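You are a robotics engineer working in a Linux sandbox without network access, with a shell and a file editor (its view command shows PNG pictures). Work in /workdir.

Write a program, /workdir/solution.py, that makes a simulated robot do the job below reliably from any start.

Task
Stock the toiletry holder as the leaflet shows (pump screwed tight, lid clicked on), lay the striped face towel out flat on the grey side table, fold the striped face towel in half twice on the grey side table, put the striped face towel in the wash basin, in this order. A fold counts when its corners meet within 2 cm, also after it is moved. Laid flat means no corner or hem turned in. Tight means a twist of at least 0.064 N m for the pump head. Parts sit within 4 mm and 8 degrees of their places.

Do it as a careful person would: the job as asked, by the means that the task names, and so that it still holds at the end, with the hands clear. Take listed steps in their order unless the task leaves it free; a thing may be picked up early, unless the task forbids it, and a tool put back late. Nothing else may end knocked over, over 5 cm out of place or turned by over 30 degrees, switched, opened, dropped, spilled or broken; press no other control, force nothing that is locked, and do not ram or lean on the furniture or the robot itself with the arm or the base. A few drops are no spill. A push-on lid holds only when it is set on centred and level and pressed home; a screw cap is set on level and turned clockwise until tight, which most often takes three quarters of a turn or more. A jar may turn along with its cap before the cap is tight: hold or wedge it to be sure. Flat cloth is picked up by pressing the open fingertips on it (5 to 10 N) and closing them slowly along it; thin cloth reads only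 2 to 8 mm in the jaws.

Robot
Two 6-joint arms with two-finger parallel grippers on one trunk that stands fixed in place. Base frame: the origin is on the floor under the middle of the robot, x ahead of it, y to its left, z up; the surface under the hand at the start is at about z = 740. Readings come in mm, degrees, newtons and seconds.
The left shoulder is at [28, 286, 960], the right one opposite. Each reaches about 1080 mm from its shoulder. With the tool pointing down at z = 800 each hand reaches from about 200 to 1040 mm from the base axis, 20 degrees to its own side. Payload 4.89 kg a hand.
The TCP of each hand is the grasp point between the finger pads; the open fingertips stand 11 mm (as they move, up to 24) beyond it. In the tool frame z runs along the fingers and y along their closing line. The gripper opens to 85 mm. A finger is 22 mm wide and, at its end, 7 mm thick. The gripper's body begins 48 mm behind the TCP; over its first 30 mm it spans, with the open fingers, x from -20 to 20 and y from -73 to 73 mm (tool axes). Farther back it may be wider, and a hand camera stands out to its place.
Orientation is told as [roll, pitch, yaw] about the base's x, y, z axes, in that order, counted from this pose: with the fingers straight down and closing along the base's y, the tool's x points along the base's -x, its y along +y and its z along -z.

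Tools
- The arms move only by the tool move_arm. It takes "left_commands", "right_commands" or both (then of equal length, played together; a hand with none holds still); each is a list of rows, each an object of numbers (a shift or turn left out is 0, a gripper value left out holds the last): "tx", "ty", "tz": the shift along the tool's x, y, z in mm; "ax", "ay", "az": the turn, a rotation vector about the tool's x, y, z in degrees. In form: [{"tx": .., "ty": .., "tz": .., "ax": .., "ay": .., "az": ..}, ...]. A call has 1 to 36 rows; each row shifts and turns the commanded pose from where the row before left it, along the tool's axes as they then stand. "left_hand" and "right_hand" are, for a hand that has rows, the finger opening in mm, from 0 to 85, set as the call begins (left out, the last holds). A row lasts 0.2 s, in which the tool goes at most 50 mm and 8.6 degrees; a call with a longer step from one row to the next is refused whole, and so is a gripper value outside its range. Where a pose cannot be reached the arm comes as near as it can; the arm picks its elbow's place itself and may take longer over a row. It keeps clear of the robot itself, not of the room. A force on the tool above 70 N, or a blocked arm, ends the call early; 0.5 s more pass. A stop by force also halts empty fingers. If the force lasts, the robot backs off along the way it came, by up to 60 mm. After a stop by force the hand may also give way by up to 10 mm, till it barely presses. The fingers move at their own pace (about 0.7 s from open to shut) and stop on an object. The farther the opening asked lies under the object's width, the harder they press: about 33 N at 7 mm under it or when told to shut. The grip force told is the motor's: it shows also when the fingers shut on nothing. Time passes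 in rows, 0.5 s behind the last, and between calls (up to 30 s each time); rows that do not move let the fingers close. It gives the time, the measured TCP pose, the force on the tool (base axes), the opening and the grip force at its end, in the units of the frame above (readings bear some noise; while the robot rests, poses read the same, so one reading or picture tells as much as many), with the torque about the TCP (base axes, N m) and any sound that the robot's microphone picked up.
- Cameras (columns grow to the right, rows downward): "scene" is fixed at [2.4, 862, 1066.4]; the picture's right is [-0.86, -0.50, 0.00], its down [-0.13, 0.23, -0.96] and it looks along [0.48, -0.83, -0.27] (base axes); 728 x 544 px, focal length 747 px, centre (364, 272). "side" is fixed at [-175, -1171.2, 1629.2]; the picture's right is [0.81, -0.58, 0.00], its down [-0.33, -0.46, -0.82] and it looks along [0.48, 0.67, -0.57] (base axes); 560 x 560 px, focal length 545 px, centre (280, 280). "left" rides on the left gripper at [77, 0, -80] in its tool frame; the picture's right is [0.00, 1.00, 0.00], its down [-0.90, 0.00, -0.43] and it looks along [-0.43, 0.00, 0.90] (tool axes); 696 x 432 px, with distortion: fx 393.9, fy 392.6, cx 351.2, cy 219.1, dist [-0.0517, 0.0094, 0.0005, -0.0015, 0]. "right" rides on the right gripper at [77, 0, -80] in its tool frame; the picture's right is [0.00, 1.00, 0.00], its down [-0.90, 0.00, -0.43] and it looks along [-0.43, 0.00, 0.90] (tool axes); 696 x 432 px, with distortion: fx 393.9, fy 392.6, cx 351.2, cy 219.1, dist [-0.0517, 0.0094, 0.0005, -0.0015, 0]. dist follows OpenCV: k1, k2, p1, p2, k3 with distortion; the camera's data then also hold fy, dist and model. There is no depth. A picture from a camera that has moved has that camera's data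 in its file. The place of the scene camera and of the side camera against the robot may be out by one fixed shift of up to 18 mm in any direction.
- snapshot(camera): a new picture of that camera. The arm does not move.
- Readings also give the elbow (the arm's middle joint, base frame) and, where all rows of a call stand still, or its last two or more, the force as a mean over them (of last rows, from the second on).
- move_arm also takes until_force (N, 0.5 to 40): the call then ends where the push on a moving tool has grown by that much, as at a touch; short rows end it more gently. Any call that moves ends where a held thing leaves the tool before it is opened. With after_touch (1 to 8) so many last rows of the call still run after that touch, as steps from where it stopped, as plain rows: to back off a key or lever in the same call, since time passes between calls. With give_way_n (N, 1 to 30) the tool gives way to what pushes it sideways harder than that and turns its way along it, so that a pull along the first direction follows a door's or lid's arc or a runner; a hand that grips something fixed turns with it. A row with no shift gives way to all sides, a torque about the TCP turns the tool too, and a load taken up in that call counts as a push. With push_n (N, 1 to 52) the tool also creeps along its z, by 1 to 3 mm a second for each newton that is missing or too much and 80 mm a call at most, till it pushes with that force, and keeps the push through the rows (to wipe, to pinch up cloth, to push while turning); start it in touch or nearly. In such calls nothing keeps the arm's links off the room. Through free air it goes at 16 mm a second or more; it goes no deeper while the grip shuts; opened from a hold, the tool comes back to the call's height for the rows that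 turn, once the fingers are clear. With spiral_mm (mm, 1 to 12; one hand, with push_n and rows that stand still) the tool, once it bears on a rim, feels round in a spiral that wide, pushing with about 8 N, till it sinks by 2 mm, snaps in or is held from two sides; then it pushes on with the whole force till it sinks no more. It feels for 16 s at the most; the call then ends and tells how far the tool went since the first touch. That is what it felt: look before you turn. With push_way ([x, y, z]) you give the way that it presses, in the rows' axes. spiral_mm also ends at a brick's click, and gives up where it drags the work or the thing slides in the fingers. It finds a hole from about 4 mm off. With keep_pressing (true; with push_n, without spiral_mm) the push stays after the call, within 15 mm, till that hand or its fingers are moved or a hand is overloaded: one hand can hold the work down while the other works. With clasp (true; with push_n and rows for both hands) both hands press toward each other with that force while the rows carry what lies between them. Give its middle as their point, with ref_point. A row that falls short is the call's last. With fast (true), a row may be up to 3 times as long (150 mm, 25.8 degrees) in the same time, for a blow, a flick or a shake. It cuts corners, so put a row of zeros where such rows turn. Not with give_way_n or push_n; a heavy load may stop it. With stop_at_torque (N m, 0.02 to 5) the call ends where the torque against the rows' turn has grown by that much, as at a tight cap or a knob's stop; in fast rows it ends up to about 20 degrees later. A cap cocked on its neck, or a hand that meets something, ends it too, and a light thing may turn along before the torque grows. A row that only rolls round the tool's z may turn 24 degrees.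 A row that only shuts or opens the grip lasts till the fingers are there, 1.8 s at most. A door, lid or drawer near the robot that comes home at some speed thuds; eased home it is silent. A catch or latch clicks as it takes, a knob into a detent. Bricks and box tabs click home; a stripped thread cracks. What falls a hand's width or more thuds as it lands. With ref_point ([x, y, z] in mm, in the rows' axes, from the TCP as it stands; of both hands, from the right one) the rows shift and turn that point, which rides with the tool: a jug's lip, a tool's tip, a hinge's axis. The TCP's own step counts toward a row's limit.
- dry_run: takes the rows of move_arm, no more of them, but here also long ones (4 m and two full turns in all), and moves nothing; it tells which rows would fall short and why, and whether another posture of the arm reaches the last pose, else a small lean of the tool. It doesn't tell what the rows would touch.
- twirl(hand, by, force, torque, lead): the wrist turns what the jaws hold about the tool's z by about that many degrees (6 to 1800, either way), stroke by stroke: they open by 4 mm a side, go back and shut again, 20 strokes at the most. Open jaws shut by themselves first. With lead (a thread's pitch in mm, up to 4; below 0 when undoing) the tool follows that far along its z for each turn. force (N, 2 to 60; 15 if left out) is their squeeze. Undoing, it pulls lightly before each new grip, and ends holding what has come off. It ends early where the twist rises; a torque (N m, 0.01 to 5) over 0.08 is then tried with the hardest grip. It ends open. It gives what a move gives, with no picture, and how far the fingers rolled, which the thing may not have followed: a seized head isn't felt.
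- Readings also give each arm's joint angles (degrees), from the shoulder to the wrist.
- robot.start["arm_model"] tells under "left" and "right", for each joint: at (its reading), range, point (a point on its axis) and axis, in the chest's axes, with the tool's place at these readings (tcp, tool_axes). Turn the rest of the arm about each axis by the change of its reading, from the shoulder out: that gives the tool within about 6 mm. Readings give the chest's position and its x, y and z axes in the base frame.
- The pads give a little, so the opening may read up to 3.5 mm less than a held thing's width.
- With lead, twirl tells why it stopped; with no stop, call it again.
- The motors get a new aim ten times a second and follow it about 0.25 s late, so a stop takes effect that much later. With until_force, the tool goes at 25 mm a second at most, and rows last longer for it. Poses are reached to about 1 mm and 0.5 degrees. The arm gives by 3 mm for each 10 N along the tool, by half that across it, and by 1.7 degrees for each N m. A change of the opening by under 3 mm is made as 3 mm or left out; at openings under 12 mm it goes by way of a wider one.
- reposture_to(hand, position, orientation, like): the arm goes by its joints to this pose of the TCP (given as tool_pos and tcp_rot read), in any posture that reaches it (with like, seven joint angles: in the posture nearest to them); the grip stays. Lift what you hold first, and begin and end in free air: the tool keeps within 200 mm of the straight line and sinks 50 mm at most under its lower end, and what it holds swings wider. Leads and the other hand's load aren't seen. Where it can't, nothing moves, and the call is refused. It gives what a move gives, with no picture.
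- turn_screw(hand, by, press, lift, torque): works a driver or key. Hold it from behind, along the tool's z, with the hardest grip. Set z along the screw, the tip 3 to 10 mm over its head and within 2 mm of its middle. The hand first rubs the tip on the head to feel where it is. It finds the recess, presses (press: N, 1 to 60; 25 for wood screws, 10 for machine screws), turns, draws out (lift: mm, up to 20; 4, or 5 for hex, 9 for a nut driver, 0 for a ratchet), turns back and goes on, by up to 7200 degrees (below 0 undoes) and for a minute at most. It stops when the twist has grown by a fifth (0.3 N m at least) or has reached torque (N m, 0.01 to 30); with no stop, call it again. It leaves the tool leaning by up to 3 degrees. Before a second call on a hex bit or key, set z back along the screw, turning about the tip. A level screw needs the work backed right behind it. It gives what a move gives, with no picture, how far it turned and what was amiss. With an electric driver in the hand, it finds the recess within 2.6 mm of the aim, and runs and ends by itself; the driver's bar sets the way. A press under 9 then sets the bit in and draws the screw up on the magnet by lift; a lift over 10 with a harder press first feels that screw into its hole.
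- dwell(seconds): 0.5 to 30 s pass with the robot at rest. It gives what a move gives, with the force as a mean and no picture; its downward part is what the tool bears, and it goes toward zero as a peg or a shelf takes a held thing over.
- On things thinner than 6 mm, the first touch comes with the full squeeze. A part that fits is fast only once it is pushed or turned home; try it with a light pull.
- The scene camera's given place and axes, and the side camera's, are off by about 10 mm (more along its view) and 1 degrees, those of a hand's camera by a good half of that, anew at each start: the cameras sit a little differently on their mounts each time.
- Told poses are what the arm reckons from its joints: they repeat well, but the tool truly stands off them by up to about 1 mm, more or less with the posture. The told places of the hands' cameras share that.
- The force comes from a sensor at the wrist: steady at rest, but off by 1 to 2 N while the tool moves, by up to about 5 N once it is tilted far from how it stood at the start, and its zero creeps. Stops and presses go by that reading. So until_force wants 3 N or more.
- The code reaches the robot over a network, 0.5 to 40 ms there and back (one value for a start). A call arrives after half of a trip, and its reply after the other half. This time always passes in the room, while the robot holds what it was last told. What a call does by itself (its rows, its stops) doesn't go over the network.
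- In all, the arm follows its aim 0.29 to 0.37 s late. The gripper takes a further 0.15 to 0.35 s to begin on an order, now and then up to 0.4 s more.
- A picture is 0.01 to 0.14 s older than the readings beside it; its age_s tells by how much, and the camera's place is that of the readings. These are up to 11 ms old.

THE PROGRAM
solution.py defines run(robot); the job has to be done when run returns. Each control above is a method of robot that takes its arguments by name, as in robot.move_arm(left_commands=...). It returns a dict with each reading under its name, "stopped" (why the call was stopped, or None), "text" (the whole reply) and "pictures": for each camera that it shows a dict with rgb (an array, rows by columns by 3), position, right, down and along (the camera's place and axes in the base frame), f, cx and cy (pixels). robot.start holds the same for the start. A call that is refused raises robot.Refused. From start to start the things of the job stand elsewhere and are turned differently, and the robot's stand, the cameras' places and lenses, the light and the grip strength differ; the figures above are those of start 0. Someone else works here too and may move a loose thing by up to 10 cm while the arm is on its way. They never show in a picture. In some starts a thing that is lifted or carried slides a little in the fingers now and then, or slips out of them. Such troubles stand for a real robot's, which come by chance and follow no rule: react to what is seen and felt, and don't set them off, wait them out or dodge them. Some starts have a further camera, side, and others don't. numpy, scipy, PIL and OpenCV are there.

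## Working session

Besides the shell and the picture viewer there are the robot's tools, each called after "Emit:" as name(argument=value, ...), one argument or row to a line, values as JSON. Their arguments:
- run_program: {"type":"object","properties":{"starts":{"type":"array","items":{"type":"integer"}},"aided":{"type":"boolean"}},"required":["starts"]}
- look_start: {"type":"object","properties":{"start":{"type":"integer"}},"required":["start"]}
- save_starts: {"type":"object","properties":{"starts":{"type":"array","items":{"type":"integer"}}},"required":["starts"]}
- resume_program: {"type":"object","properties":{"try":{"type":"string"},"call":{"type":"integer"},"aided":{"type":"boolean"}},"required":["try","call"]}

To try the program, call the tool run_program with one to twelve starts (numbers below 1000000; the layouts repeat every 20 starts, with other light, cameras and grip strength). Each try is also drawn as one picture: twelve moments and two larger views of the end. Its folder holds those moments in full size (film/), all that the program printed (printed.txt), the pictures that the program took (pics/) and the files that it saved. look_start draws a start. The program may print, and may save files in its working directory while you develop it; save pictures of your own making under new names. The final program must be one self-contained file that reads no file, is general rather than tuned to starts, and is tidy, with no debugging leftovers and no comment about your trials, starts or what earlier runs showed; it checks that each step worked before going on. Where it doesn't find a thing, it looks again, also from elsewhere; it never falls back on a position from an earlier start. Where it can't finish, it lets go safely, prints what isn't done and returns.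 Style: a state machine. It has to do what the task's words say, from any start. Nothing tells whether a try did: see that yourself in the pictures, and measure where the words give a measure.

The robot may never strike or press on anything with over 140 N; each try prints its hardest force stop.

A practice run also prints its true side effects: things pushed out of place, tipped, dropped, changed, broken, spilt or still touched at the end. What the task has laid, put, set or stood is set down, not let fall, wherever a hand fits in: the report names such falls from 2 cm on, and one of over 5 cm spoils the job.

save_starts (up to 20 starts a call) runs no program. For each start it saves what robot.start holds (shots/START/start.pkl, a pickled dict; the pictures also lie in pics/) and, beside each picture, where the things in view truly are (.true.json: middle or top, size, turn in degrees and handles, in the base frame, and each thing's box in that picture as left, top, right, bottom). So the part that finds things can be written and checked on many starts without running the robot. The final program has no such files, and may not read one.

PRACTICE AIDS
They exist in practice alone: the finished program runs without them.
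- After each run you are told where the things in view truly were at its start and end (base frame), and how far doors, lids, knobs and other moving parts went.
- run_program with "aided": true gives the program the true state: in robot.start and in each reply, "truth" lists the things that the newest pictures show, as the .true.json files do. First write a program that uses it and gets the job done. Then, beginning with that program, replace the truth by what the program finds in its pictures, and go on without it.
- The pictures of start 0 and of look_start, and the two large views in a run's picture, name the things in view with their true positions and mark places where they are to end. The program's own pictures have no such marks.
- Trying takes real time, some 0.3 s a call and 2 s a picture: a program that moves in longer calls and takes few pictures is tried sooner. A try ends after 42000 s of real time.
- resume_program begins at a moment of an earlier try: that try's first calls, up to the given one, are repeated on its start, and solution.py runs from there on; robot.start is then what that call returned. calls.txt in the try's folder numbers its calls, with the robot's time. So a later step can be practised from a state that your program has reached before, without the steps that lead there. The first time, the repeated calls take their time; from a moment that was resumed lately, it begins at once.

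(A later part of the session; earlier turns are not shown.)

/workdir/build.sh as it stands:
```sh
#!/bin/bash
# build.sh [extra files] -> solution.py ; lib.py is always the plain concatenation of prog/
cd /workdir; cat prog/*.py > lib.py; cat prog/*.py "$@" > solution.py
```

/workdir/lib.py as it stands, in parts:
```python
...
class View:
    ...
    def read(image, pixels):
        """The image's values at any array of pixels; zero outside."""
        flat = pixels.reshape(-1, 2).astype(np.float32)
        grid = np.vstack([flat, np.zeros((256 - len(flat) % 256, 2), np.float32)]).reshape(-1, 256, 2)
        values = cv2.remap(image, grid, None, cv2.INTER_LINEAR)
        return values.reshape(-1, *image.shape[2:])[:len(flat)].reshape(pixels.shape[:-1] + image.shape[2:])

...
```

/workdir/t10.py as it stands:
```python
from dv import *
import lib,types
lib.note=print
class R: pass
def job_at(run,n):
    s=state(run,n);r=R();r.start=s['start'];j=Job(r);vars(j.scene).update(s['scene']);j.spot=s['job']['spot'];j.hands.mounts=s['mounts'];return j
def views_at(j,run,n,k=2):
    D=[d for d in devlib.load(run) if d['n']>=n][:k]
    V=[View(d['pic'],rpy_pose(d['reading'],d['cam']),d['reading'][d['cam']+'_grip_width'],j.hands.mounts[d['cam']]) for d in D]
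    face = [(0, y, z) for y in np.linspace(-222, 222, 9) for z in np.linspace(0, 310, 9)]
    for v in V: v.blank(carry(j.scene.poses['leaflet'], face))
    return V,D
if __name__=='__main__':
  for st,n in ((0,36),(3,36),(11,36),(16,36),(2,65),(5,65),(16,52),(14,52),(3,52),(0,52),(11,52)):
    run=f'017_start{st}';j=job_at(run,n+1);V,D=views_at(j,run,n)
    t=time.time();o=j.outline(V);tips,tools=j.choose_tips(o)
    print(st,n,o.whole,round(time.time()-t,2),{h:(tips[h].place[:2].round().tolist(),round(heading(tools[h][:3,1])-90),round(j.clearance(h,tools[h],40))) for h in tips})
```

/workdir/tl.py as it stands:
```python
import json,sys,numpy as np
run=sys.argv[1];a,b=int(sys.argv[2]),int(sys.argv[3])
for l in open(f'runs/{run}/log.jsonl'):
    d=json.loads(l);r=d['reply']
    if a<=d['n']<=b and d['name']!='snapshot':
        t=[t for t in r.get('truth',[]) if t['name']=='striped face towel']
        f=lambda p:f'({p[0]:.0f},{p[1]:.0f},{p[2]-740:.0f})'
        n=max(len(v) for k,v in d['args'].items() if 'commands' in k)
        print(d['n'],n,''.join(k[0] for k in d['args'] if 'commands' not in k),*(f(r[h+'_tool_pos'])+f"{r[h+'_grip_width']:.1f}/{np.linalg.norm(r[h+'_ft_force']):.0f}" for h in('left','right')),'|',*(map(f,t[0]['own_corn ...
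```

```bash
cd /workdir; for s in 2 3 8; do n=$(grep "== trial" runs/019_start$s/notes.txt | awk '{print $NF}'); echo "--- $s"; python3 tl.py 019_start$s $((n+7)) 400 | sed -e 's/([-0-9]*,[-0-9]*,[-0-9]*)[0-9.]*\/[0-9]* (/(/' | grep -v " f[lr]* " | cut -c1-110; done; for s in 4 14 16 17; do tail -7 runs/019_start$s/notes.txt | grep "towel T\|hover"; done
```

```text
--- 2
141 2  (339,-233,73)50.3/1 | (270,-236,15) (276,-235,9) (281,-243,4) (274,-230,20) 
142 9 u (341,-235,30)50.3/1 | (270,-236,15) (276,-235,10) (280,-243,4) (275,-230,21) 
143 3 p (341,-234,27)50.7/5 | (271,-236,16) (277,-235,11) (281,-243,4) (276,-230,21) 
144 1 pr (341,-234,33)9.2/11 | (282,-248,38) (292,-248,29) (301,-253,11) (287,-241,41) 
145 2  (342,-226,71)8.1/1 | (278,-228,79) (289,-231,70) (297,-251,44) (281,-221,78) 
146 4  (347,-184,154)8.1/1 | (282,-186,161) (294,-189,153) (304,-213,132) (283,-176,158) 
147 3  (352,-154,215)8.1/1 | (288,-158,223) (299,-160,214) (309,-182,193) (288,-140,219) 
148 2  (350,-154,275)8.1/1 | (287,-152,284) (298,-157,274) (307,-180,255) (288,-134,279) 
149 8  (401,-16,274)8.1/1 | (338,-27,282) (349,-28,273) (362,-49,252) (337,-12,278) 
151 3  (401,-21,215)8.1/1 | (338,-32,223) (349,-33,213) (362,-54,193) (336,-15,219) 
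152 2  (401,-46,180)8.1/1 | (338,-58,187) (349,-59,178) (362,-79,159) (337,-42,183) 
153 7  (401,-144,90)8.1/0 | (336,-150,97) (347,-152,80) (357,-173,64) (338,-143,94) 
154 2  (401,-166,60)8.1/1 | (337,-177,67) (348,-177,55) (355,-195,37) (338,-170,65) 
155 1  (401,-183,46)8.1/1 | (339,-199,53) (351,-201,45) (360,-222,8) (341,-191,53) 
156 1 r (401,-183,46)40.0/0 | (338,-213,38) (348,-212,33) (355,-223,3) (338,-206,40) 
157 5  (401,-183,116)40.0/1 | (337,-221,14) (346,-223,10) (355,-222,3) (333,-211,18) 
158 1  (401,-183,160)40.0/1 | (337,-221,14) (346,-223,10) (355,-222,3) (333,-211,18) 
166 2  (406,-208,73)50.3/1 | (337,-221,14) (346,-223,10) (355,-222,3) (333,-211,18) 
167 9 u (406,-208,31)50.3/1 | (337,-221,14) (346,-223,10) (355,-222,3) (333,-211,18) 
168 3 p (406,-207,27)50.3/5 | (338,-220,14) (346,-223,10) (355,-222,3) (334,-210,18) 
169 1 pr (407,-206,32)14.1/10 | (351,-236,20) (367,-234,21) (367,-227,3) (347,-228,24) 
170 2  (405,-199,70)13.7/1 | (346,-229,62) (363,-227,63) (364,-230,48) (339,-217,67) 
171 4  (403,-156,156)13.7/1 | (343,-182,153) (360,-180,152) (364,-187,137) (339,-176,152) 
172 3  (402,-127,214)13.7/1 | (339,-146,217) (358,-146,213) (364,-158,199) (333,-136,216) 
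173 3  (402,-127,274)13.7/1 | (340,-147,278) (358,-146,273) (364,-157,260) (333,-136,276) 
174 15  (575,-435,276)9.2/1 | (566,-373,279) (561,-389,273) (545,-396,261) (580,-367,280) 
176 3  (570,-435,220)9.2/1 | (561,-373,223) (556,-389,216) (541,-396,204) (574,-368,223) 
177 2  (544,-435,184)9.2/1 | (532,-374,186) (530,-389,180) (515,-395,167) (549,-367,188) 
178 6  (448,-437,95)9.2/1 | (438,-373,95) (425,-390,84) (421,-391,64) (446,-370,97) 
179 2  (425,-436,64)9.2/1 | (415,-373,65) (404,-389,55) (396,-392,40) (420,-370,67) 
180 1  (408,-436,51)9.2/1 | (392,-375,50) (390,-390,46) (380,-392,31) (396,-373,54) 
181 1 r (408,-436,51)40.3/0 | (377,-374,28) (375,-386,29) (364,-393,18) (383,-371,33) 
182 5  (408,-436,121)40.3/0 | (376,-372,16) (371,-382,14) (359,-391,7) (382,-367,19) 
--- 3
118 2  (450,-325,76)59.9/0 | (388,-340,13) (399,-341,8) (401,-334,3) (392,-332,20) 
119 9 u (450,-326,34)59.9/1 | (389,-341,13) (399,-341,8) (401,-334,3) (392,-332,20) 
120 3 p (450,-324,29)60.5/6 | (389,-340,13) (399,-340,8) (401,-334,3) (392,-332,20) 
121 1 pr (451,-323,32)15.7/11 | (399,-339,30) (408,-335,15) (406,-333,9) (405,-313,58) 
122 3  (450,-315,72)13.5/1 | (397,-329,75) (406,-331,61) (405,-333,54) (401,-294,89) 
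123 4  (452,-272,155)13.5/1 | (399,-286,158) (409,-288,143) (407,-290,137) (403,-251,171) 
124 3  (456,-244,214)13.5/1 | (403,-258,218) (412,-260,203) (411,-261,197) (407,-222,231) 
125 3  (455,-243,274)13.5/1 | (401,-256,278) (411,-258,263) (410,-260,257) (406,-220,290) 
126 8  (481,-112,274)13.5/1 | (428,-127,278) (438,-130,263) (437,-132,256) (431,-91,290) 
128 3  (481,-118,214)13.5/0 | (428,-133,218) (438,-136,203) (437,-138,196) (431,-97,230) 
129 2  (481,-142,180)13.5/1 | (428,-158,183) (437,-160,168) (437,-162,161) (430,-123,195) 
130 6  (482,-231,90)13.5/1 | (429,-247,93) (439,-249,79) (438,-251,72) (432,-212,106) 
131 2  (481,-253,60)13.5/0 | (428,-269,64) (438,-271,50) (438,-274,43) (431,-234,76) 
132 1  (481,-270,47)13.5/3 | (429,-286,51) (438,-289,36) (439,-292,29) (432,-251,64) 
133 1 r (482,-270,47)39.7/1 | (430,-301,50) (440,-302,39) (442,-305,34) (430,-282,65) 
134 5  (481,-271,116)39.7/1 | (426,-318,18) (439,-321,9) (434,-336,3) (424,-308,29) 
135 1  (481,-270,160)39.7/1 | (426,-318,18) (439,-321,9) (434,-336,3) (424,-308,29) 
143 2  (492,-314,75)60.5/0 | (426,-318,18) (439,-321,9) (434,-336,3) (424,-308,29) 
144 9 u (492,-314,34)60.5/0 | (426,-318,21) (437,-321,11) (434,-336,3) (425,-307,31) 
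145 3 p (492,-313,30)60.8/6 | (427,-317,22) (436,-320,12) (434,-336,3) (427,-306,35) 
146 1 pr (492,-312,32)12.7/13 | (439,-331,40) (447,-332,29) (450,-342,6) (439,-322,41) 
147 3  (491,-304,71)11.1/1 | (431,-307,80) (440,-313,75) (447,-337,59) (431,-298,78) 
148 4  (488,-262,155)11.1/1 | (427,-263,162) (437,-270,160) (443,-294,144) (427,-244,157) 
149 3  (485,-232,214)11.1/1 | (424,-233,220) (434,-239,218) (440,-264,203) (427,-207,214) 
150 3  (485,-232,275)11.1/1 | (424,-232,280) (434,-239,279) (440,-264,263) (427,-206,274) 
151 15  (593,-510,275)10.8/1 | (599,-445,276) (591,-452,272) (555,-468,254) (628,-456,270) 
153 3  (588,-509,219)10.8/0 | (595,-444,220) (587,-451,216) (551,-466,198) (625,-456,214) 
154 2  (562,-510,183)10.8/1 | (569,-445,185) (561,-452,180) (524,-469,163) (598,-457,179) 
155 6  (476,-510,94)10.8/1 | (475,-445,95) (469,-451,89) (433,-479,80) (509,-456,92) 
156 2  (452,-510,63)10.8/1 | (447,-445,64) (442,-451,57) (411,-474,44) (454,-451,66) 
157 1  (436,-510,51)10.8/3 | (431,-446,52) (426,-451,43) (398,-467,27) (437,-451,57) 
158 1 r (435,-510,51)40.0/1 | (413,-450,41) (414,-454,34) (394,-456,29) (418,-455,47) 
159 5  (435,-510,121)40.0/1 | (407,-448,20) (410,-451,15) (391,-448,7) (414,-446,28) 
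--- 8
141 2  (431,-304,64)60.1/1 | (367,-317,15) (370,-317,10) (369,-314,3) (368,-309,21) 
142 9 u (431,-304,32)60.1/3 | (367,-317,15) (370,-317,9) (369,-314,3) (370,-309,21) row 9 (right hand): the fo
143 3 p (430,-303,30)60.3/5 | (367,-317,15) (370,-317,10) (369,-314,3) (370,-309,21) 
144 1 pr (432,-303,36)8.8/9 | (383,-332,36) (371,-342,17) (368,-339,3) (382,-323,40) 
145 2  (431,-295,72)8.0/1 | (377,-320,67) (372,-342,19) (367,-339,3) (375,-308,79) 
146 4  (436,-254,155)7.6/1 | (379,-275,150) (372,-342,19) (367,-339,3) (379,-264,162) 
147 3  (440,-224,214)7.6/1 | (382,-242,209) (372,-342,19) (367,-339,3) (382,-231,220) 
148 3  (440,-224,275)7.6/1 | (381,-240,270) (372,-342,19) (367,-339,3) (381,-229,280) 
149 8  (482,-98,275)7.6/1 | (423,-119,268) (393,-255,19) (389,-252,3) (424,-107,280) 
151 3  (481,-103,215)7.6/1 | (422,-124,208) (393,-255,19) (389,-252,3) (423,-112,221) 
152 2  (481,-128,180)7.6/1 | (423,-150,173) (393,-255,19) (389,-252,3) (423,-137,186) 
153 6  (482,-217,90)7.6/2 | (425,-242,82) (393,-255,19) (388,-252,3) (425,-228,98) 
154 2  (482,-239,60)7.6/1 | (427,-266,52) (393,-255,19) (388,-252,3) (426,-252,68) 
155 1  (481,-255,47)7.6/1 | (429,-286,38) (390,-261,19) (386,-257,3) (427,-274,54) 
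156 1 r (481,-256,47)39.6/1 | (425,-297,30) (391,-261,19) (386,-258,3) (426,-291,34) 
157 5  (481,-256,117)39.6/1 | (418,-297,3) (391,-261,19) (386,-258,3) (419,-291,11) 
158 1  (481,-256,160)39.6/1 | (418,-297,3) (391,-261,19) (386,-258,3) (419,-291,11) 
166 2  (479,-280,70)60.3/1 | (418,-297,3) (391,-261,19) (386,-258,3) (419,-291,11) 
167 9 u (479,-280,29)60.3/1 | (418,-297,3) (390,-261,19) (386,-258,3) (419,-291,11) 
168 3 p (479,-280,25)60.8/4 | (418,-297,3) (390,-261,19) (386,-258,3) (420,-291,11) 
169 1 pr (480,-280,33)9.9/10 | (438,-305,43) (397,-286,20) (392,-282,3) (428,-300,44) 
170 2  (480,-272,71)9.2/1 | (434,-294,83) (395,-283,45) (392,-287,27) (426,-290,83) 
171 4  (480,-230,154)9.2/1 | (433,-250,166) (397,-244,127) (395,-258,112) (425,-245,166) 
172 3  (481,-200,214)9.2/2 | (435,-221,226) (401,-190,188) (394,-206,175) (427,-216,226) 
173 3  (480,-200,275)9.2/2 | (434,-221,286) (404,-183,248) (393,-200,236) (426,-216,287) 
174 15  (618,-513,275)8.8/2 | (601,-462,284) (641,-443,232) (621,-429,219) (605,-459,287) 
176 3  (613,-512,218)8.8/1 | (596,-461,227) (635,-442,175) (613,-427,163) (600,-458,231) 
177 2  (588,-514,185)8.8/1 | (570,-463,194) (610,-444,140) (580,-427,130) (575,-460,197) 
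178 6  (500,-515,93)8.8/1 | (482,-463,101) (463,-449,50) (439,-461,26) (487,-461,105) 
179 2  (477,-515,64)8.8/1 | (458,-464,73) (432,-471,30) (431,-459,9) (464,-462,78) 
180 1  (460,-515,51)8.8/2 | (441,-464,59) (423,-467,23) (425,-454,7) (447,-462,64) 
181 1 r (460,-515,50)40.5/1 | (427,-463,42) (426,-466,20) (430,-453,7) (430,-468,49) 
182 5  (460,-516,120)40.7/1 | (417,-465,24) (424,-466,17) (430,-452,7) (422,-465,31) 
  towel True 15714.0 [[444.6, -126.8], [442.7, -231.3], [589.2, -244.1], [595.4, -139.3]] 171.1
  hover right [   2.9 -108. ]
  towel True 15796.0 [[443.5, -48.8], [443.5, -158.1], [590.0, -163.4], [594.3, -63.9]] 174.2
  hover right [  10.4 -104.4]
  towel True 15380.5 [[283.4, -30.7], [287.0, -135.2], [434.4, -135.3], [438.8, -41.9]] 177.2
  hover right [  13.  -112.1]
  towel True 14045.5 [[391.9, -26.5], [392.0, -120.3], [536.4, -126.0], [536.7, -34.3]] 177.6
  hover right [-3.1 93.5]
```

```bash
cd /workdir; python3 - <<'E'
import glob,cv2,numpy as np
ims=[]
for s in (2,3,5,7,8):
    fs=sorted(glob.glob(f'runs/019_start{s}/pics/*.png'))
    sc=[f for f in fs if 'scene' in f][1:]
    r=[f for f in fs if 'right' in f]
    row=[cv2.resize(cv2.imread(f)[120:480,200:660],(460,360)) for f in sc[:2]]
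    k=[f for f in r if f>sc[0]]
    row+= [cv2.resize(cv2.imread(f),(580,360)) for f in (k[0],r[-1])]
    im=np.hstack(row);cv2.putText(im,str(s),(5,20),0,.7,(0,0,255),2);ims.append(im)
cv2.imwrite('v/a.png',np.vstack(ims))
E
```

```text
(no output)
```

View /workdir/v/a.png

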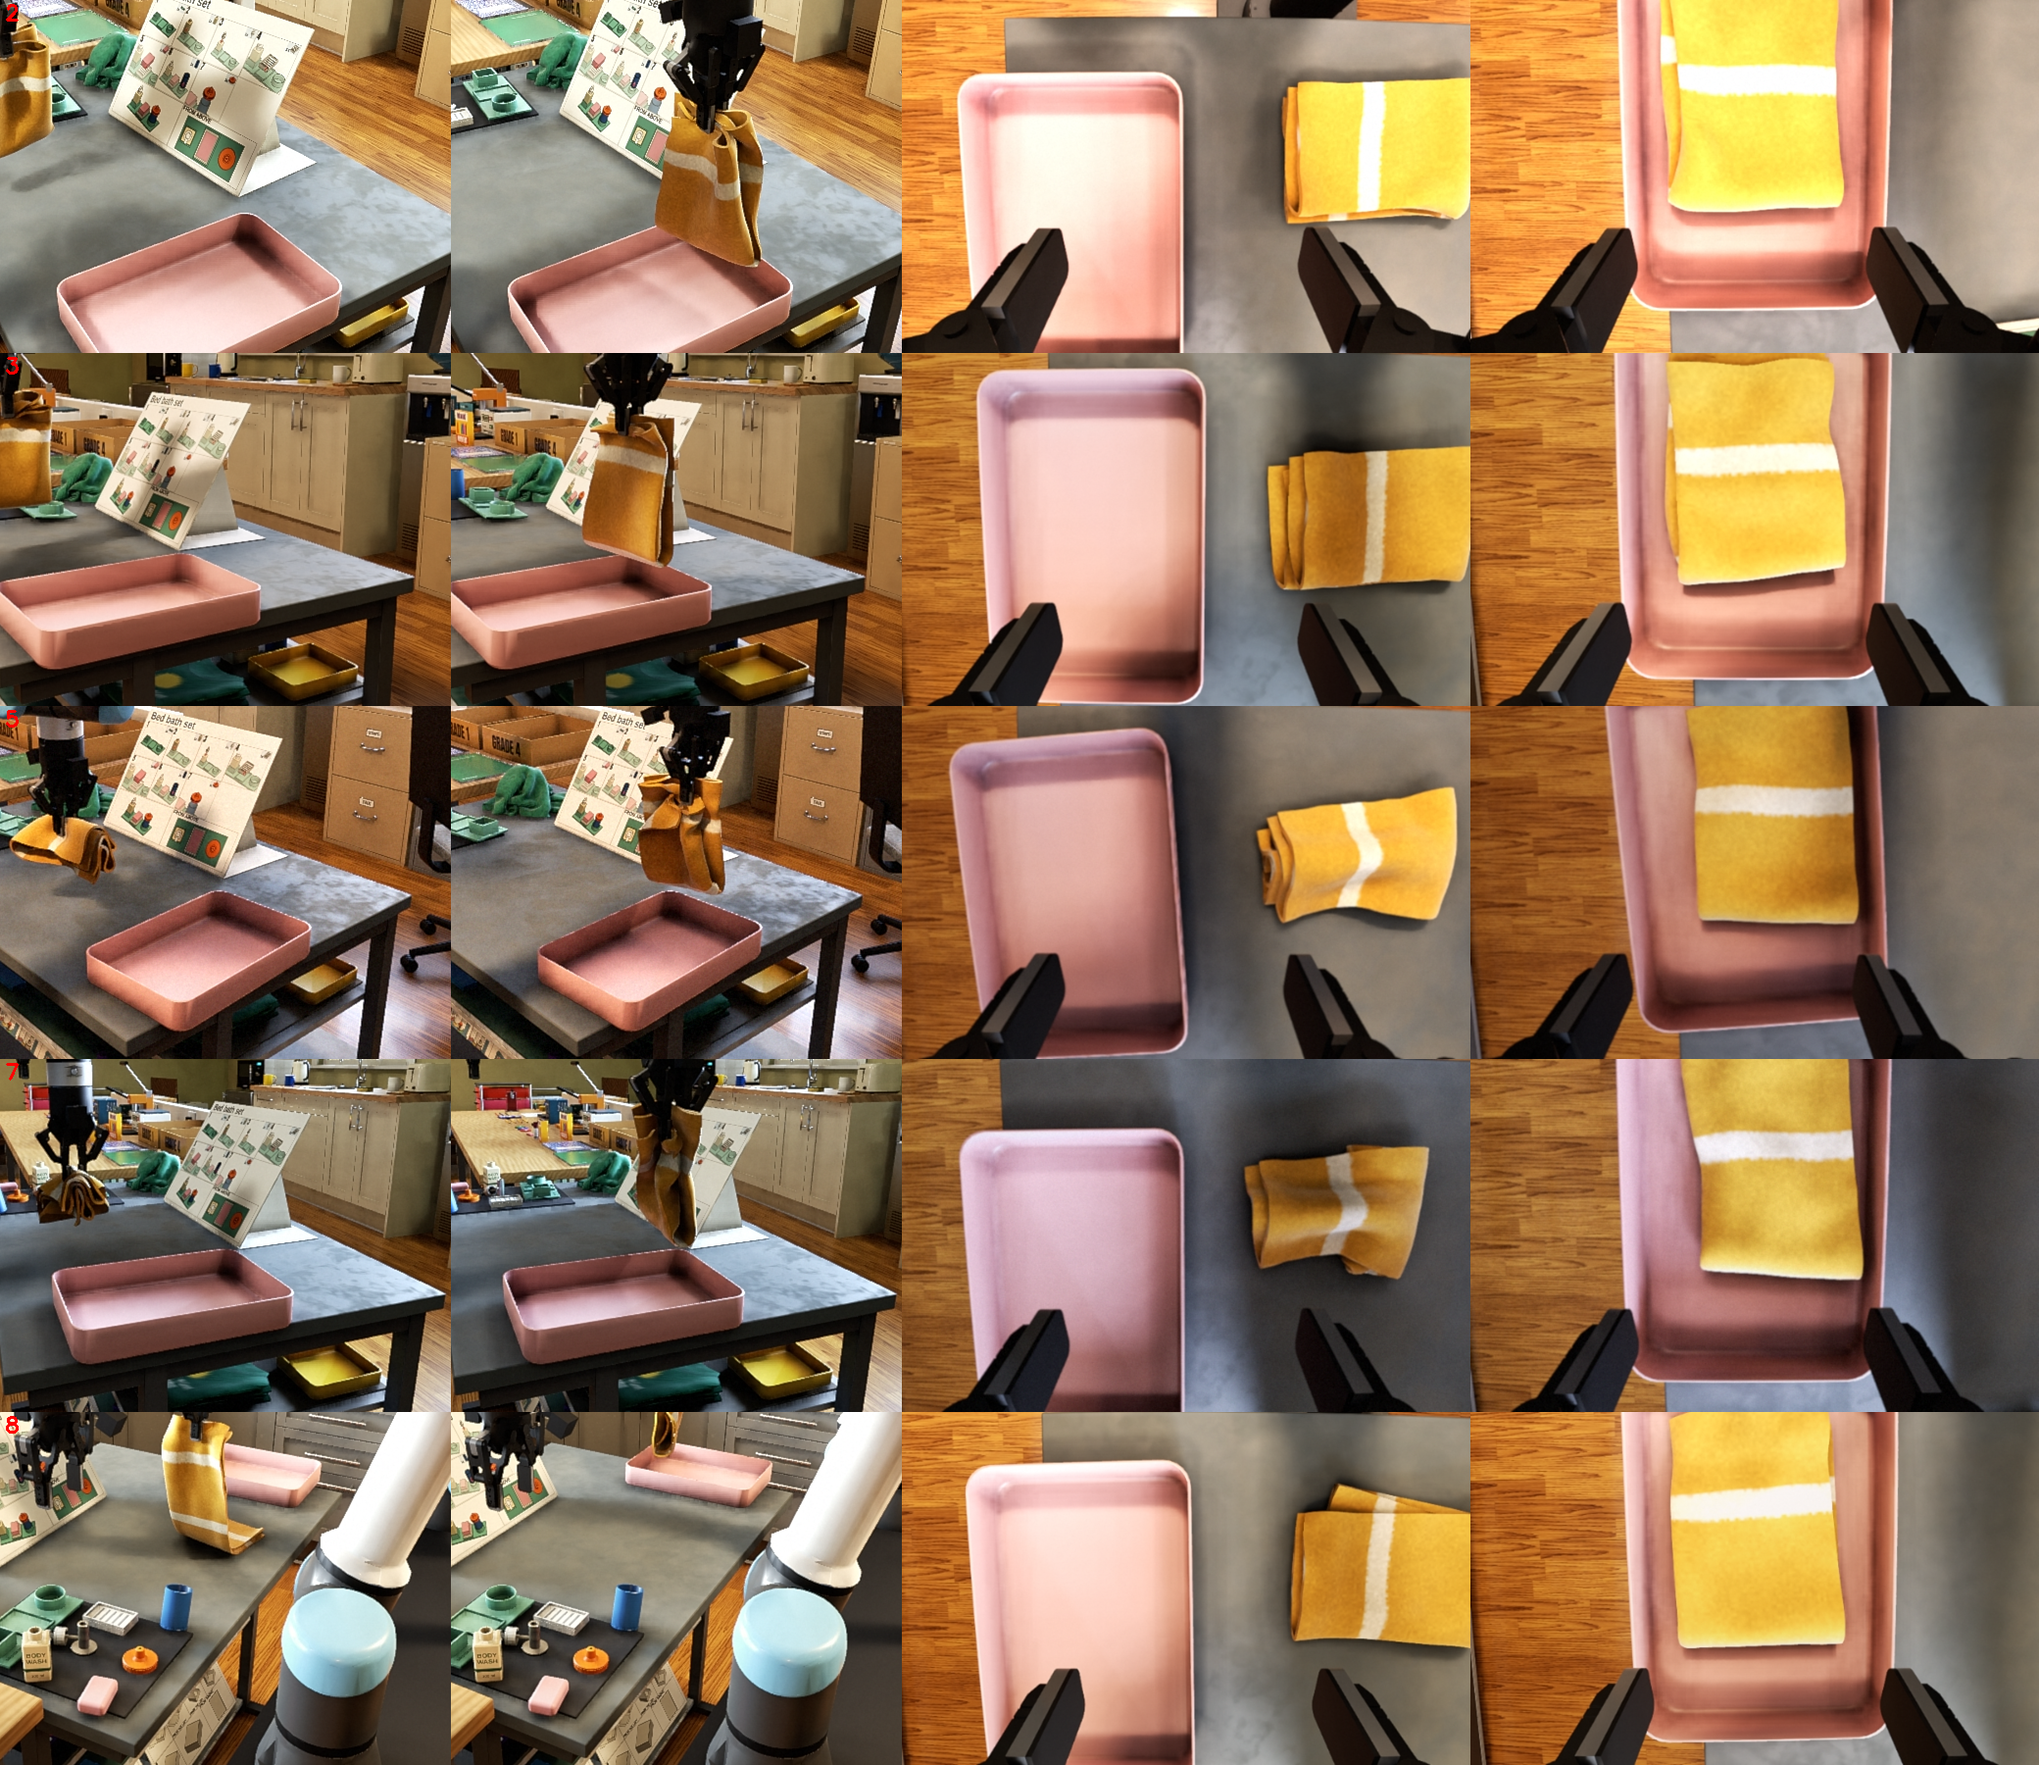

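```bash
cd /workdir
cat > solution.py <<'E'
import time,os
def run(robot):
    t=time.time()
    robot.dwell(seconds=4)
    print(round(t)%10000,round(time.time())%10000,os.getcwd())
E
head -5 runs/019_start3/calls.txt; grep -n "== trial" runs/019_start{2,3,8,14,17}/notes.txt; sed -n 138,150p runs/019_start3/calls.txt | cut -c1-150
```

```text
1 1.9 s move_arm
2 3.7 s move_arm
3 5.6 s move_arm
4 5.6 s snapshot
5 7.4 s move_arm
runs/019_start2/notes.txt:69:== trial ((50, 18, 12), 60) 134
runs/019_start3/notes.txt:58:== trial ((60, 22, 20), 60) 111
runs/019_start8/notes.txt:69:== trial ((60, 22, 0), 60) 134
runs/019_start14/notes.txt:58:== trial ((46, 14, 20), 50) 111
runs/019_start17/notes.txt:58:== trial ('mid', 85, 40) 111
138 193.0 s snapshot
139 195.1 s move_arm
140 195.1 s snapshot
141 198.4 s move_arm
142 198.5 s snapshot
143 199.8 s move_arm
144 202.2 s move_arm
145 203.5 s move_arm
146 206.5 s move_arm
147 207.8 s move_arm
148 209.2 s move_arm
149 210.4 s move_arm
150 211.7 s move_arm
```

Emit:
resume_program(
  try="019_start3",
  call=2,
  aided=true,
)

```text
start 3: the program ran to its end; ended at 8 s after 1 calls; force stops 0; side effects: none; picture: runs/020_start3/film.png
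truly, at the start (base frame, mm): toiletry holder middle [656.0, 205.0, 761.0], turned -93.0 degrees; body wash bottle middle [495.0, 388.0, 787.0], turned -75.0 degrees; soap dish middle [512.0, 211.0, 755.0], turned 76.0 degrees; guest soap middle [357.0, 162.0, 757.0], turned -19.0 degrees; sipping beaker middle [623.0, 374.0, 781.0], turned -122.0 degrees; pump head middle [520.0, 305.0, 758.0], turned -162.0 degrees; spout lid middle [354.0, 286.0, 761.0], turned 141.0 degrees; striped face towel middle [568.0, -63.0, 765.0], its own corners [[642.0, 39.0, 743.0], [569.0, -107.0, 742.0], [618.0, -165.0, 746.0], [507.0, 82.0, 746.0]], 28% lying open; grey side table top [660.0, -70.0, 740.0], turned -90.0 degrees; basin top [511.0, -422.0, 744.0], turned -89.0 degrees; bed bath leaflet middle [861.0, -42.0, 873.0], turned -93.0 degrees; pump stand middle [488.0, 289.0, 771.0], turned -91.0 degrees; toiletry board middle [508.0, 283.0, 743.0], turned -91.0 degrees; green school t-shirt middle [828.0, 295.0, 772.0], its own corners (two of the hem, then the upper outer ends) [[749.0, 290.0, 741.0], [821.0, 298.0, 741.0], [877.0, 196.0, 741.0], [773.0, 372.0, 741.0]], the middle of its top edge [912.0, 272.0, 745.0], 20% lying open; wash basin middle [511.0, -422.0, 765.0], turned -89.0 degrees
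truly, at the end (base frame, mm): toiletry holder middle [656.0, 205.0, 761.0], turned -93.0 degrees; body wash bottle middle [495.0, 388.0, 787.0], turned -75.0 degrees; soap dish middle [512.0, 211.0, 755.0], turned 76.0 degrees; guest soap middle [357.0, 162.0, 757.0], turned -19.0 degrees; sipping beaker middle [623.0, 374.0, 781.0], turned -122.0 degrees; pump head middle [520.0, 305.0, 758.0], turned -162.0 degrees; spout lid middle [354.0, 286.0, 761.0], turned 141.0 degrees; striped face towel middle [568.0, -63.0, 765.0], its own corners [[642.0, 39.0, 743.0], [569.0, -107.0, 742.0], [618.0, -165.0, 746.0], [507.0, 82.0, 746.0]], 28% lying open; grey side table top [660.0, -70.0, 740.0], turned -90.0 degrees; basin top [511.0, -422.0, 744.0], turned -89.0 degrees; pump stand middle [488.0, 289.0, 771.0], turned -91.0 degrees; toiletry board middle [508.0, 283.0, 743.0], turned -91.0 degrees; green school t-shirt middle [828.0, 295.0, 772.0], its own corners (two of the hem, then the upper outer ends) [[749.0, 290.0, 741.0], [821.0, 298.0, 741.0], [877.0, 196.0, 741.0], [773.0, 372.0, 741.0]], the middle of its top edge [912.0, 272.0, 745.0], 20% lying open; wash basin middle [511.0, -422.0, 765.0], turned -89.0 degrees
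6659 6668 /workdir/runs/020_start3
```

Emit:
resume_program(
  try="019_start8",
  call=2,
  aided=true,
)

```text
start 8: the program ran to its end; ended at 8 s after 1 calls; force stops 0; side effects: none; picture: runs/021_start8/film.png
truly, at the start (base frame, mm): toiletry holder middle [613.0, 282.0, 763.0], turned -88.0 degrees; body wash bottle middle [517.0, 375.0, 787.0], turned 35.0 degrees; soap dish middle [495.0, 198.0, 755.0], turned -88.0 degrees; guest soap middle [401.0, 383.0, 757.0], turned 13.0 degrees; sipping beaker middle [396.0, 145.0, 779.0], turned 19.0 degrees; pump head middle [526.0, 290.0, 758.0], turned 113.0 degrees; spout lid middle [393.0, 274.0, 761.0], turned -88.0 degrees; striped face towel middle [541.0, -73.0, 765.0], its own corners [[612.0, 32.0, 743.0], [535.0, -119.0, 742.0], [580.0, -183.0, 743.0], [452.0, 58.0, 746.0]], 27% lying open; grey side table top [660.0, -70.0, 740.0], turned -90.0 degrees; basin top [525.0, -393.0, 744.0], turned -80.0 degrees; pump stand middle [493.0, 284.0, 771.0], turned -88.0 degrees; toiletry board middle [513.0, 279.0, 743.0], turned -88.0 degrees; wash basin middle [525.0, -393.0, 765.0], turned -80.0 degrees; bed bath leaflet middle [889.0, -51.0, 873.0], turned -90.0 degrees
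truly, at the end (base frame, mm): toiletry holder middle [613.0, 282.0, 763.0], turned -88.0 degrees; body wash bottle middle [517.0, 375.0, 787.0], turned 35.0 degrees; soap dish middle [495.0, 198.0, 755.0], turned -88.0 degrees; guest soap middle [401.0, 383.0, 757.0], turned 13.0 degrees; sipping beaker middle [396.0, 145.0, 779.0], turned 19.0 degrees; pump head middle [526.0, 290.0, 758.0], turned 113.0 degrees; spout lid middle [393.0, 274.0, 761.0], turned -88.0 degrees; striped face towel middle [541.0, -73.0, 765.0], its own corners [[612.0, 32.0, 743.0], [535.0, -119.0, 742.0], [580.0, -183.0, 743.0], [452.0, 58.0, 746.0]], 27% lying open; grey side table top [660.0, -70.0, 740.0], turned -90.0 degrees; basin top [525.0, -393.0, 744.0], turned -80.0 degrees; pump stand middle [493.0, 284.0, 771.0], turned -88.0 degrees; toiletry board middle [513.0, 279.0, 743.0], turned -88.0 degrees; wash basin middle [525.0, -393.0, 765.0], turned -80.0 degrees
6741 6748 /workdir/runs/021_start8
```

```bash
cd /workdir; cat > f2.py <<'E'
import json,sys,re,numpy as np
from scipy.spatial.transform import Rotation
def tips(r,h):
    R=Rotation.from_euler('xyz',r[h+'_tcp_rot'],degrees=True).as_matrix();return np.array(r[h+'_tool_pos'])-24.5*R[:,2]
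def C(d):
    t=[t for t in d['reply'].get('truth',[]) if t['name']=='striped face towel'];return np.array(t[0]['own_corners']) if t else None
np.set_printoptions(suppress=True,precision=0,linewidth=200)
for st in sys.argv[2:]:
    run=f'runs/{sys.argv[1]}_start{st}';N=open(run+'/notes.txt').read();L={d['n']:d for d in map(json.loads,open(run+'/log.jsonl'))}
    for m in re.finditer(r'== fold_short \w+ (\d+).*?towel \w+ \S+ (\[\[.*?\]\]).*?hover left \[(.*?)\].*?mate left \[(.*?)\] \[(.*?)\].*?== \w+ \w+ (\d+)',N,re.S):
        a,b=int(m[1]),int(m[6]);seen=np.array(eval(m[2]));hov=np.fromstring(m[3],sep=' ');mate=np.fromstring(m[4],sep=' ')+np.fromstring(m[5],sep=' ')
        ms=[L[n] for n in range(a+1,b+1) if L[n]['name']=='move_arm']
        k=next(i for i,d in enumerate(ms) if d['args'].get('left_hand')==0);o=next(i for i,d in enumerate(ms) if i>k and 'left_hand' in d['args'])
        c0=C(ms[k-1]);left=np.argsort(-c0[:,1])[:2];right=np.argsort(c0[:,1])[:2]
        OT,IT=left[np.argsort(c0[left,2])];OB,IB=right[np.argsort(c0[right,2])]
        look=next(n for n in range(ms[k]['n'],b) if L[n]['name']=='snapshot');cl=C(L[look-1]);co=C(ms[o-1]);ce=C(ms[o+1])
        r=ms[k-1]['reply'];inner=tips(r,'left')[1]-r['left_grip_width']/2;t=tips(ms[o-1]['reply'],'left')
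        print(st,'w',ms[o-1]['reply']['left_grip_width'],'d',c0[[OT,IT],1]-inner,'mate err',round(cl[[OB,IB],1].min()-mate[1]),'tip to mate',round(t[1]-mate[1]),'h',round(t[2]-740),'push',cl[[OB,IB],1]-co[[OB,IB],1],co[[OB,IB],1]-ce[[OB,IB],1],'land',t[1]-ce[[OT,IT],1],'OT,IT,IB',ce[OB,1]-ce[[OT,IT,IB],1],'x',ce[[OT,IT,IB],0]-ce[OB,0])
E
python3 f2.py 019 2 3 4 5 7 8 14 16 17; python3 f2.py 018 3 4 14; for s in 1 11; do grep -A8 "== fold_long" runs/019_start$s/notes.txt | grep "let go\|mate"; done; grep -h "taut\|chosen" runs/019_start{0,2,8,11}/notes.txt | cut -c1-120
```

```text
2 w 6.7 d [45. 39.] mate err 1 tip to mate 27 h 26 push [10.  9.] [0. 1.] land [23. 29.] OT,IT,IB [-13.  -7.  -8.] x [ -7. -11.  -5.]
3 w 6.5 d [43. 36.] mate err 5 tip to mate 34 h 28 push [5. 5.] [0. 1.] land [26. 34.] OT,IT,IB [-2.  6.  7.] x [ -9. -13.  -2.]
4 w 12.0 d [49. 42.] mate err 10 tip to mate 41 h 34 push [7. 5.] [0. 0.] land [50. 56.] OT,IT,IB [23. 29.  9.] x [-7. -1.  3.]
5 w 6.8 d [52. 40.] mate err -11 tip to mate 41 h 34 push [1. 1.] [4. 0.] land [34. 42.] OT,IT,IB [-10.  -2.   9.] x [2. 3. 3.]
7 w 8.0 d [44. 38.] mate err 10 tip to mate 36 h 26 push [10.  9.] [1. 0.] land [32. 47.] OT,IT,IB [ 4. 19.  8.] x [-4. -1.  1.]
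8 w 7.1 d [47. 45.] mate err 6 tip to mate 31 h 29 push [7. 6.] [0. 1.] land [23. 31.] OT,IT,IB [-5.  3.  3.] x [-1. -2.  1.]
14 w 6.8 d [39. 30.] mate err 8 tip to mate 29 h 26 push [5. 5.] [0. 0.] land [31. 37.] OT,IT,IB [12. 18.  8.] x [-4. -2.  2.]
16 w 8.4 d [53. 44.] mate err 9 tip to mate 47 h 30 push [5. 5.] [0. 1.] land [48. 58.] OT,IT,IB [  5.  15. -10.] x [-6. -2. -8.]
17 w 7.9 d [43. 39.] mate err -5 tip to mate 35 h 28 push [2. 2.] [3. 1.] land [29. 41.] OT,IT,IB [-15.  -3.  -1.] x [-4. -2.  0.]
  mate left [295.42  65.47] [18.58  2.01]
  mate right [ 294.18 -345.84] [18.62 -5.22]
  let go [(4.0, [369.0, 46.0, 802.3], [0.7, 0.5, -2.1]), (4.0, [383.5, -341.9, 815.3], [0.9, 1.2, 0.6])]
  mate left [287.09 107.56] [19.76  1.35]
  mate right [ 295.16 -303.81] [18.31 -5.36]
  let go [(4.4, [361.7, 90.8, 805.5], [0.2, 0.0, -0.1]), (4.0, [394.6, -296.1, 825.6], [0.2, -1.1, -0.1])]
  chosen {'left': (434.0, 32.0, 23), 'right': (535.0, -223.0, -60)} ['right']
  taut 387 [-0.2 -2.4 -0.4] [0.9 1.7 0.1] 2.3 4.3
  chosen {'left': (624.0, 33.0, -225), 'right': (552.0, -374.0, 20)} []
  taut 377 [-0.1 -4.3  0.1] [0.8 3.5 0. ] 2.3 2.3
  chosen {'left': (339.0, 11.0, 51), 'right': (514.0, -374.0, 20)} []
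  taut 473 [-0.3 -2.   0. ] [ 0.3  1.6 -0.2] 2.3 4.0
  chosen {'left': (557.0, -82.0, 17)} ['left']
  chosen {'left': (565.0, -82.0, 16)} ['left']
  chosen {'left': (367.0, 33.0, 23), 'right': (603.0, -301.0, -18)} ['right']
  taut 455 [-0.4 -2.4 -0.1] [0.4 1.8 0. ] 4.0 3.6
  chosen {'left': (418.0, 100.0, 29), 'right': (530.0, -145.0, -75)} ['right']
  taut 410 [ 0.2 -1.  -0.6] [-0.3  1.3 -0.4] 2.2 3.7
  chosen {'left': (593.0, 179.0, -40), 'right': (600.0, -240.0, -134)} []
  taut 398 [ 0.2 -2.9  0.2] [ 0.1  2.7 -0.1] 2.2 3.3
  chosen {'left': (558.0, 152.0, -221), 'right': (545.0, -266.0, -141)} []
  taut 408 [-0.8 -2.7  0.1] [ 0.6  2.9 -0.6] 3.3 3.7
  chosen {'left': (450.0, 61.0, 2), 'right': (579.0, -185.0, -63)} ['right']
  taut 355 [-0.4 -1.2  0.1] [ 0.6  1.6 -0.9] 2.4 2.8
  chosen {'left': (653.0, 78.0, -225), 'right': (584.0, -338.0, 29)} []
  taut 366 [ 0.4 -5.4  0. ] [ 0.1  5.7 -0.8] 2.4 4.3
  chosen {'left': (667.0, 50.0, -229), 'right': (553.0, -351.0, -146)} []
  taut 406 [-0.2 -1.9 -0.4] [ 0.2  2.1 -0.4] 3.2 2.8
  chosen {'left': (372.0, 95.0, 35), 'right': (505.0, -144.0, -65)} ['right']
  taut 373 [ 0.  -2.  -0.2] [ 0.1  2.1 -0.6] 2.3 2.9
  chosen {'left': (580.0, 88.0, -230), 'right': (467.0, -320.0, -69)} ['right']
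  chosen {'left': (580.0, 88.0, 40), 'right': (468.0, -319.0, -69)} ['left', 'right']
  taut 401 [ 0.1 -1.9 -0.7] [-0.6  1.7 -0.7] 5.2 3.6
  chosen {'left': (551.0, 86.0, -231), 'right': (326.0, -307.0, -135)} ['right']
  chosen {'left': (322.0, 104.0, 58), 'right': (327.0, -308.0, -133)} ['right']
  taut 394 [-0.2 -1.1 -0.8] [0.3 1.  0.6] 4.4 3.6
  chosen {'left': (504.0, 119.0, -247), 'right': (543.0, -297.0, -132)} []
  taut 403 [ 0.3 -1.8 -0.8] [-0.5  1.5  0.4] 2.9 2.3Traceback (most recent call last):
  File "/workdir/f2.py", line 11, in <module>
    a,b=int(m[1]),int(m[6]);seen=np.array(eval(m[2]));hov=np.fromstring(m[3],sep=' ');mate=np.fromstring(m[4],sep=' ')+np.fromstring(m[5],sep=' ')
                                                          ~~~~~~~~~~~~~^^^^^^^^^^^^^^
ValueError: string or file could not be read to its end due to unmatched data
```

```bash
cd /workdir; export OMP_NUM_THREADS=1 OPENBLAS_NUM_THREADS=1; ./build.sh dev_tail.py x.py; python3 t8.py 019 0:1:5 2:1:4 8:1:4 11:1:2 11:3:4 11:5:7 16:1:3 | tail -3
```

```text
(no output)
```

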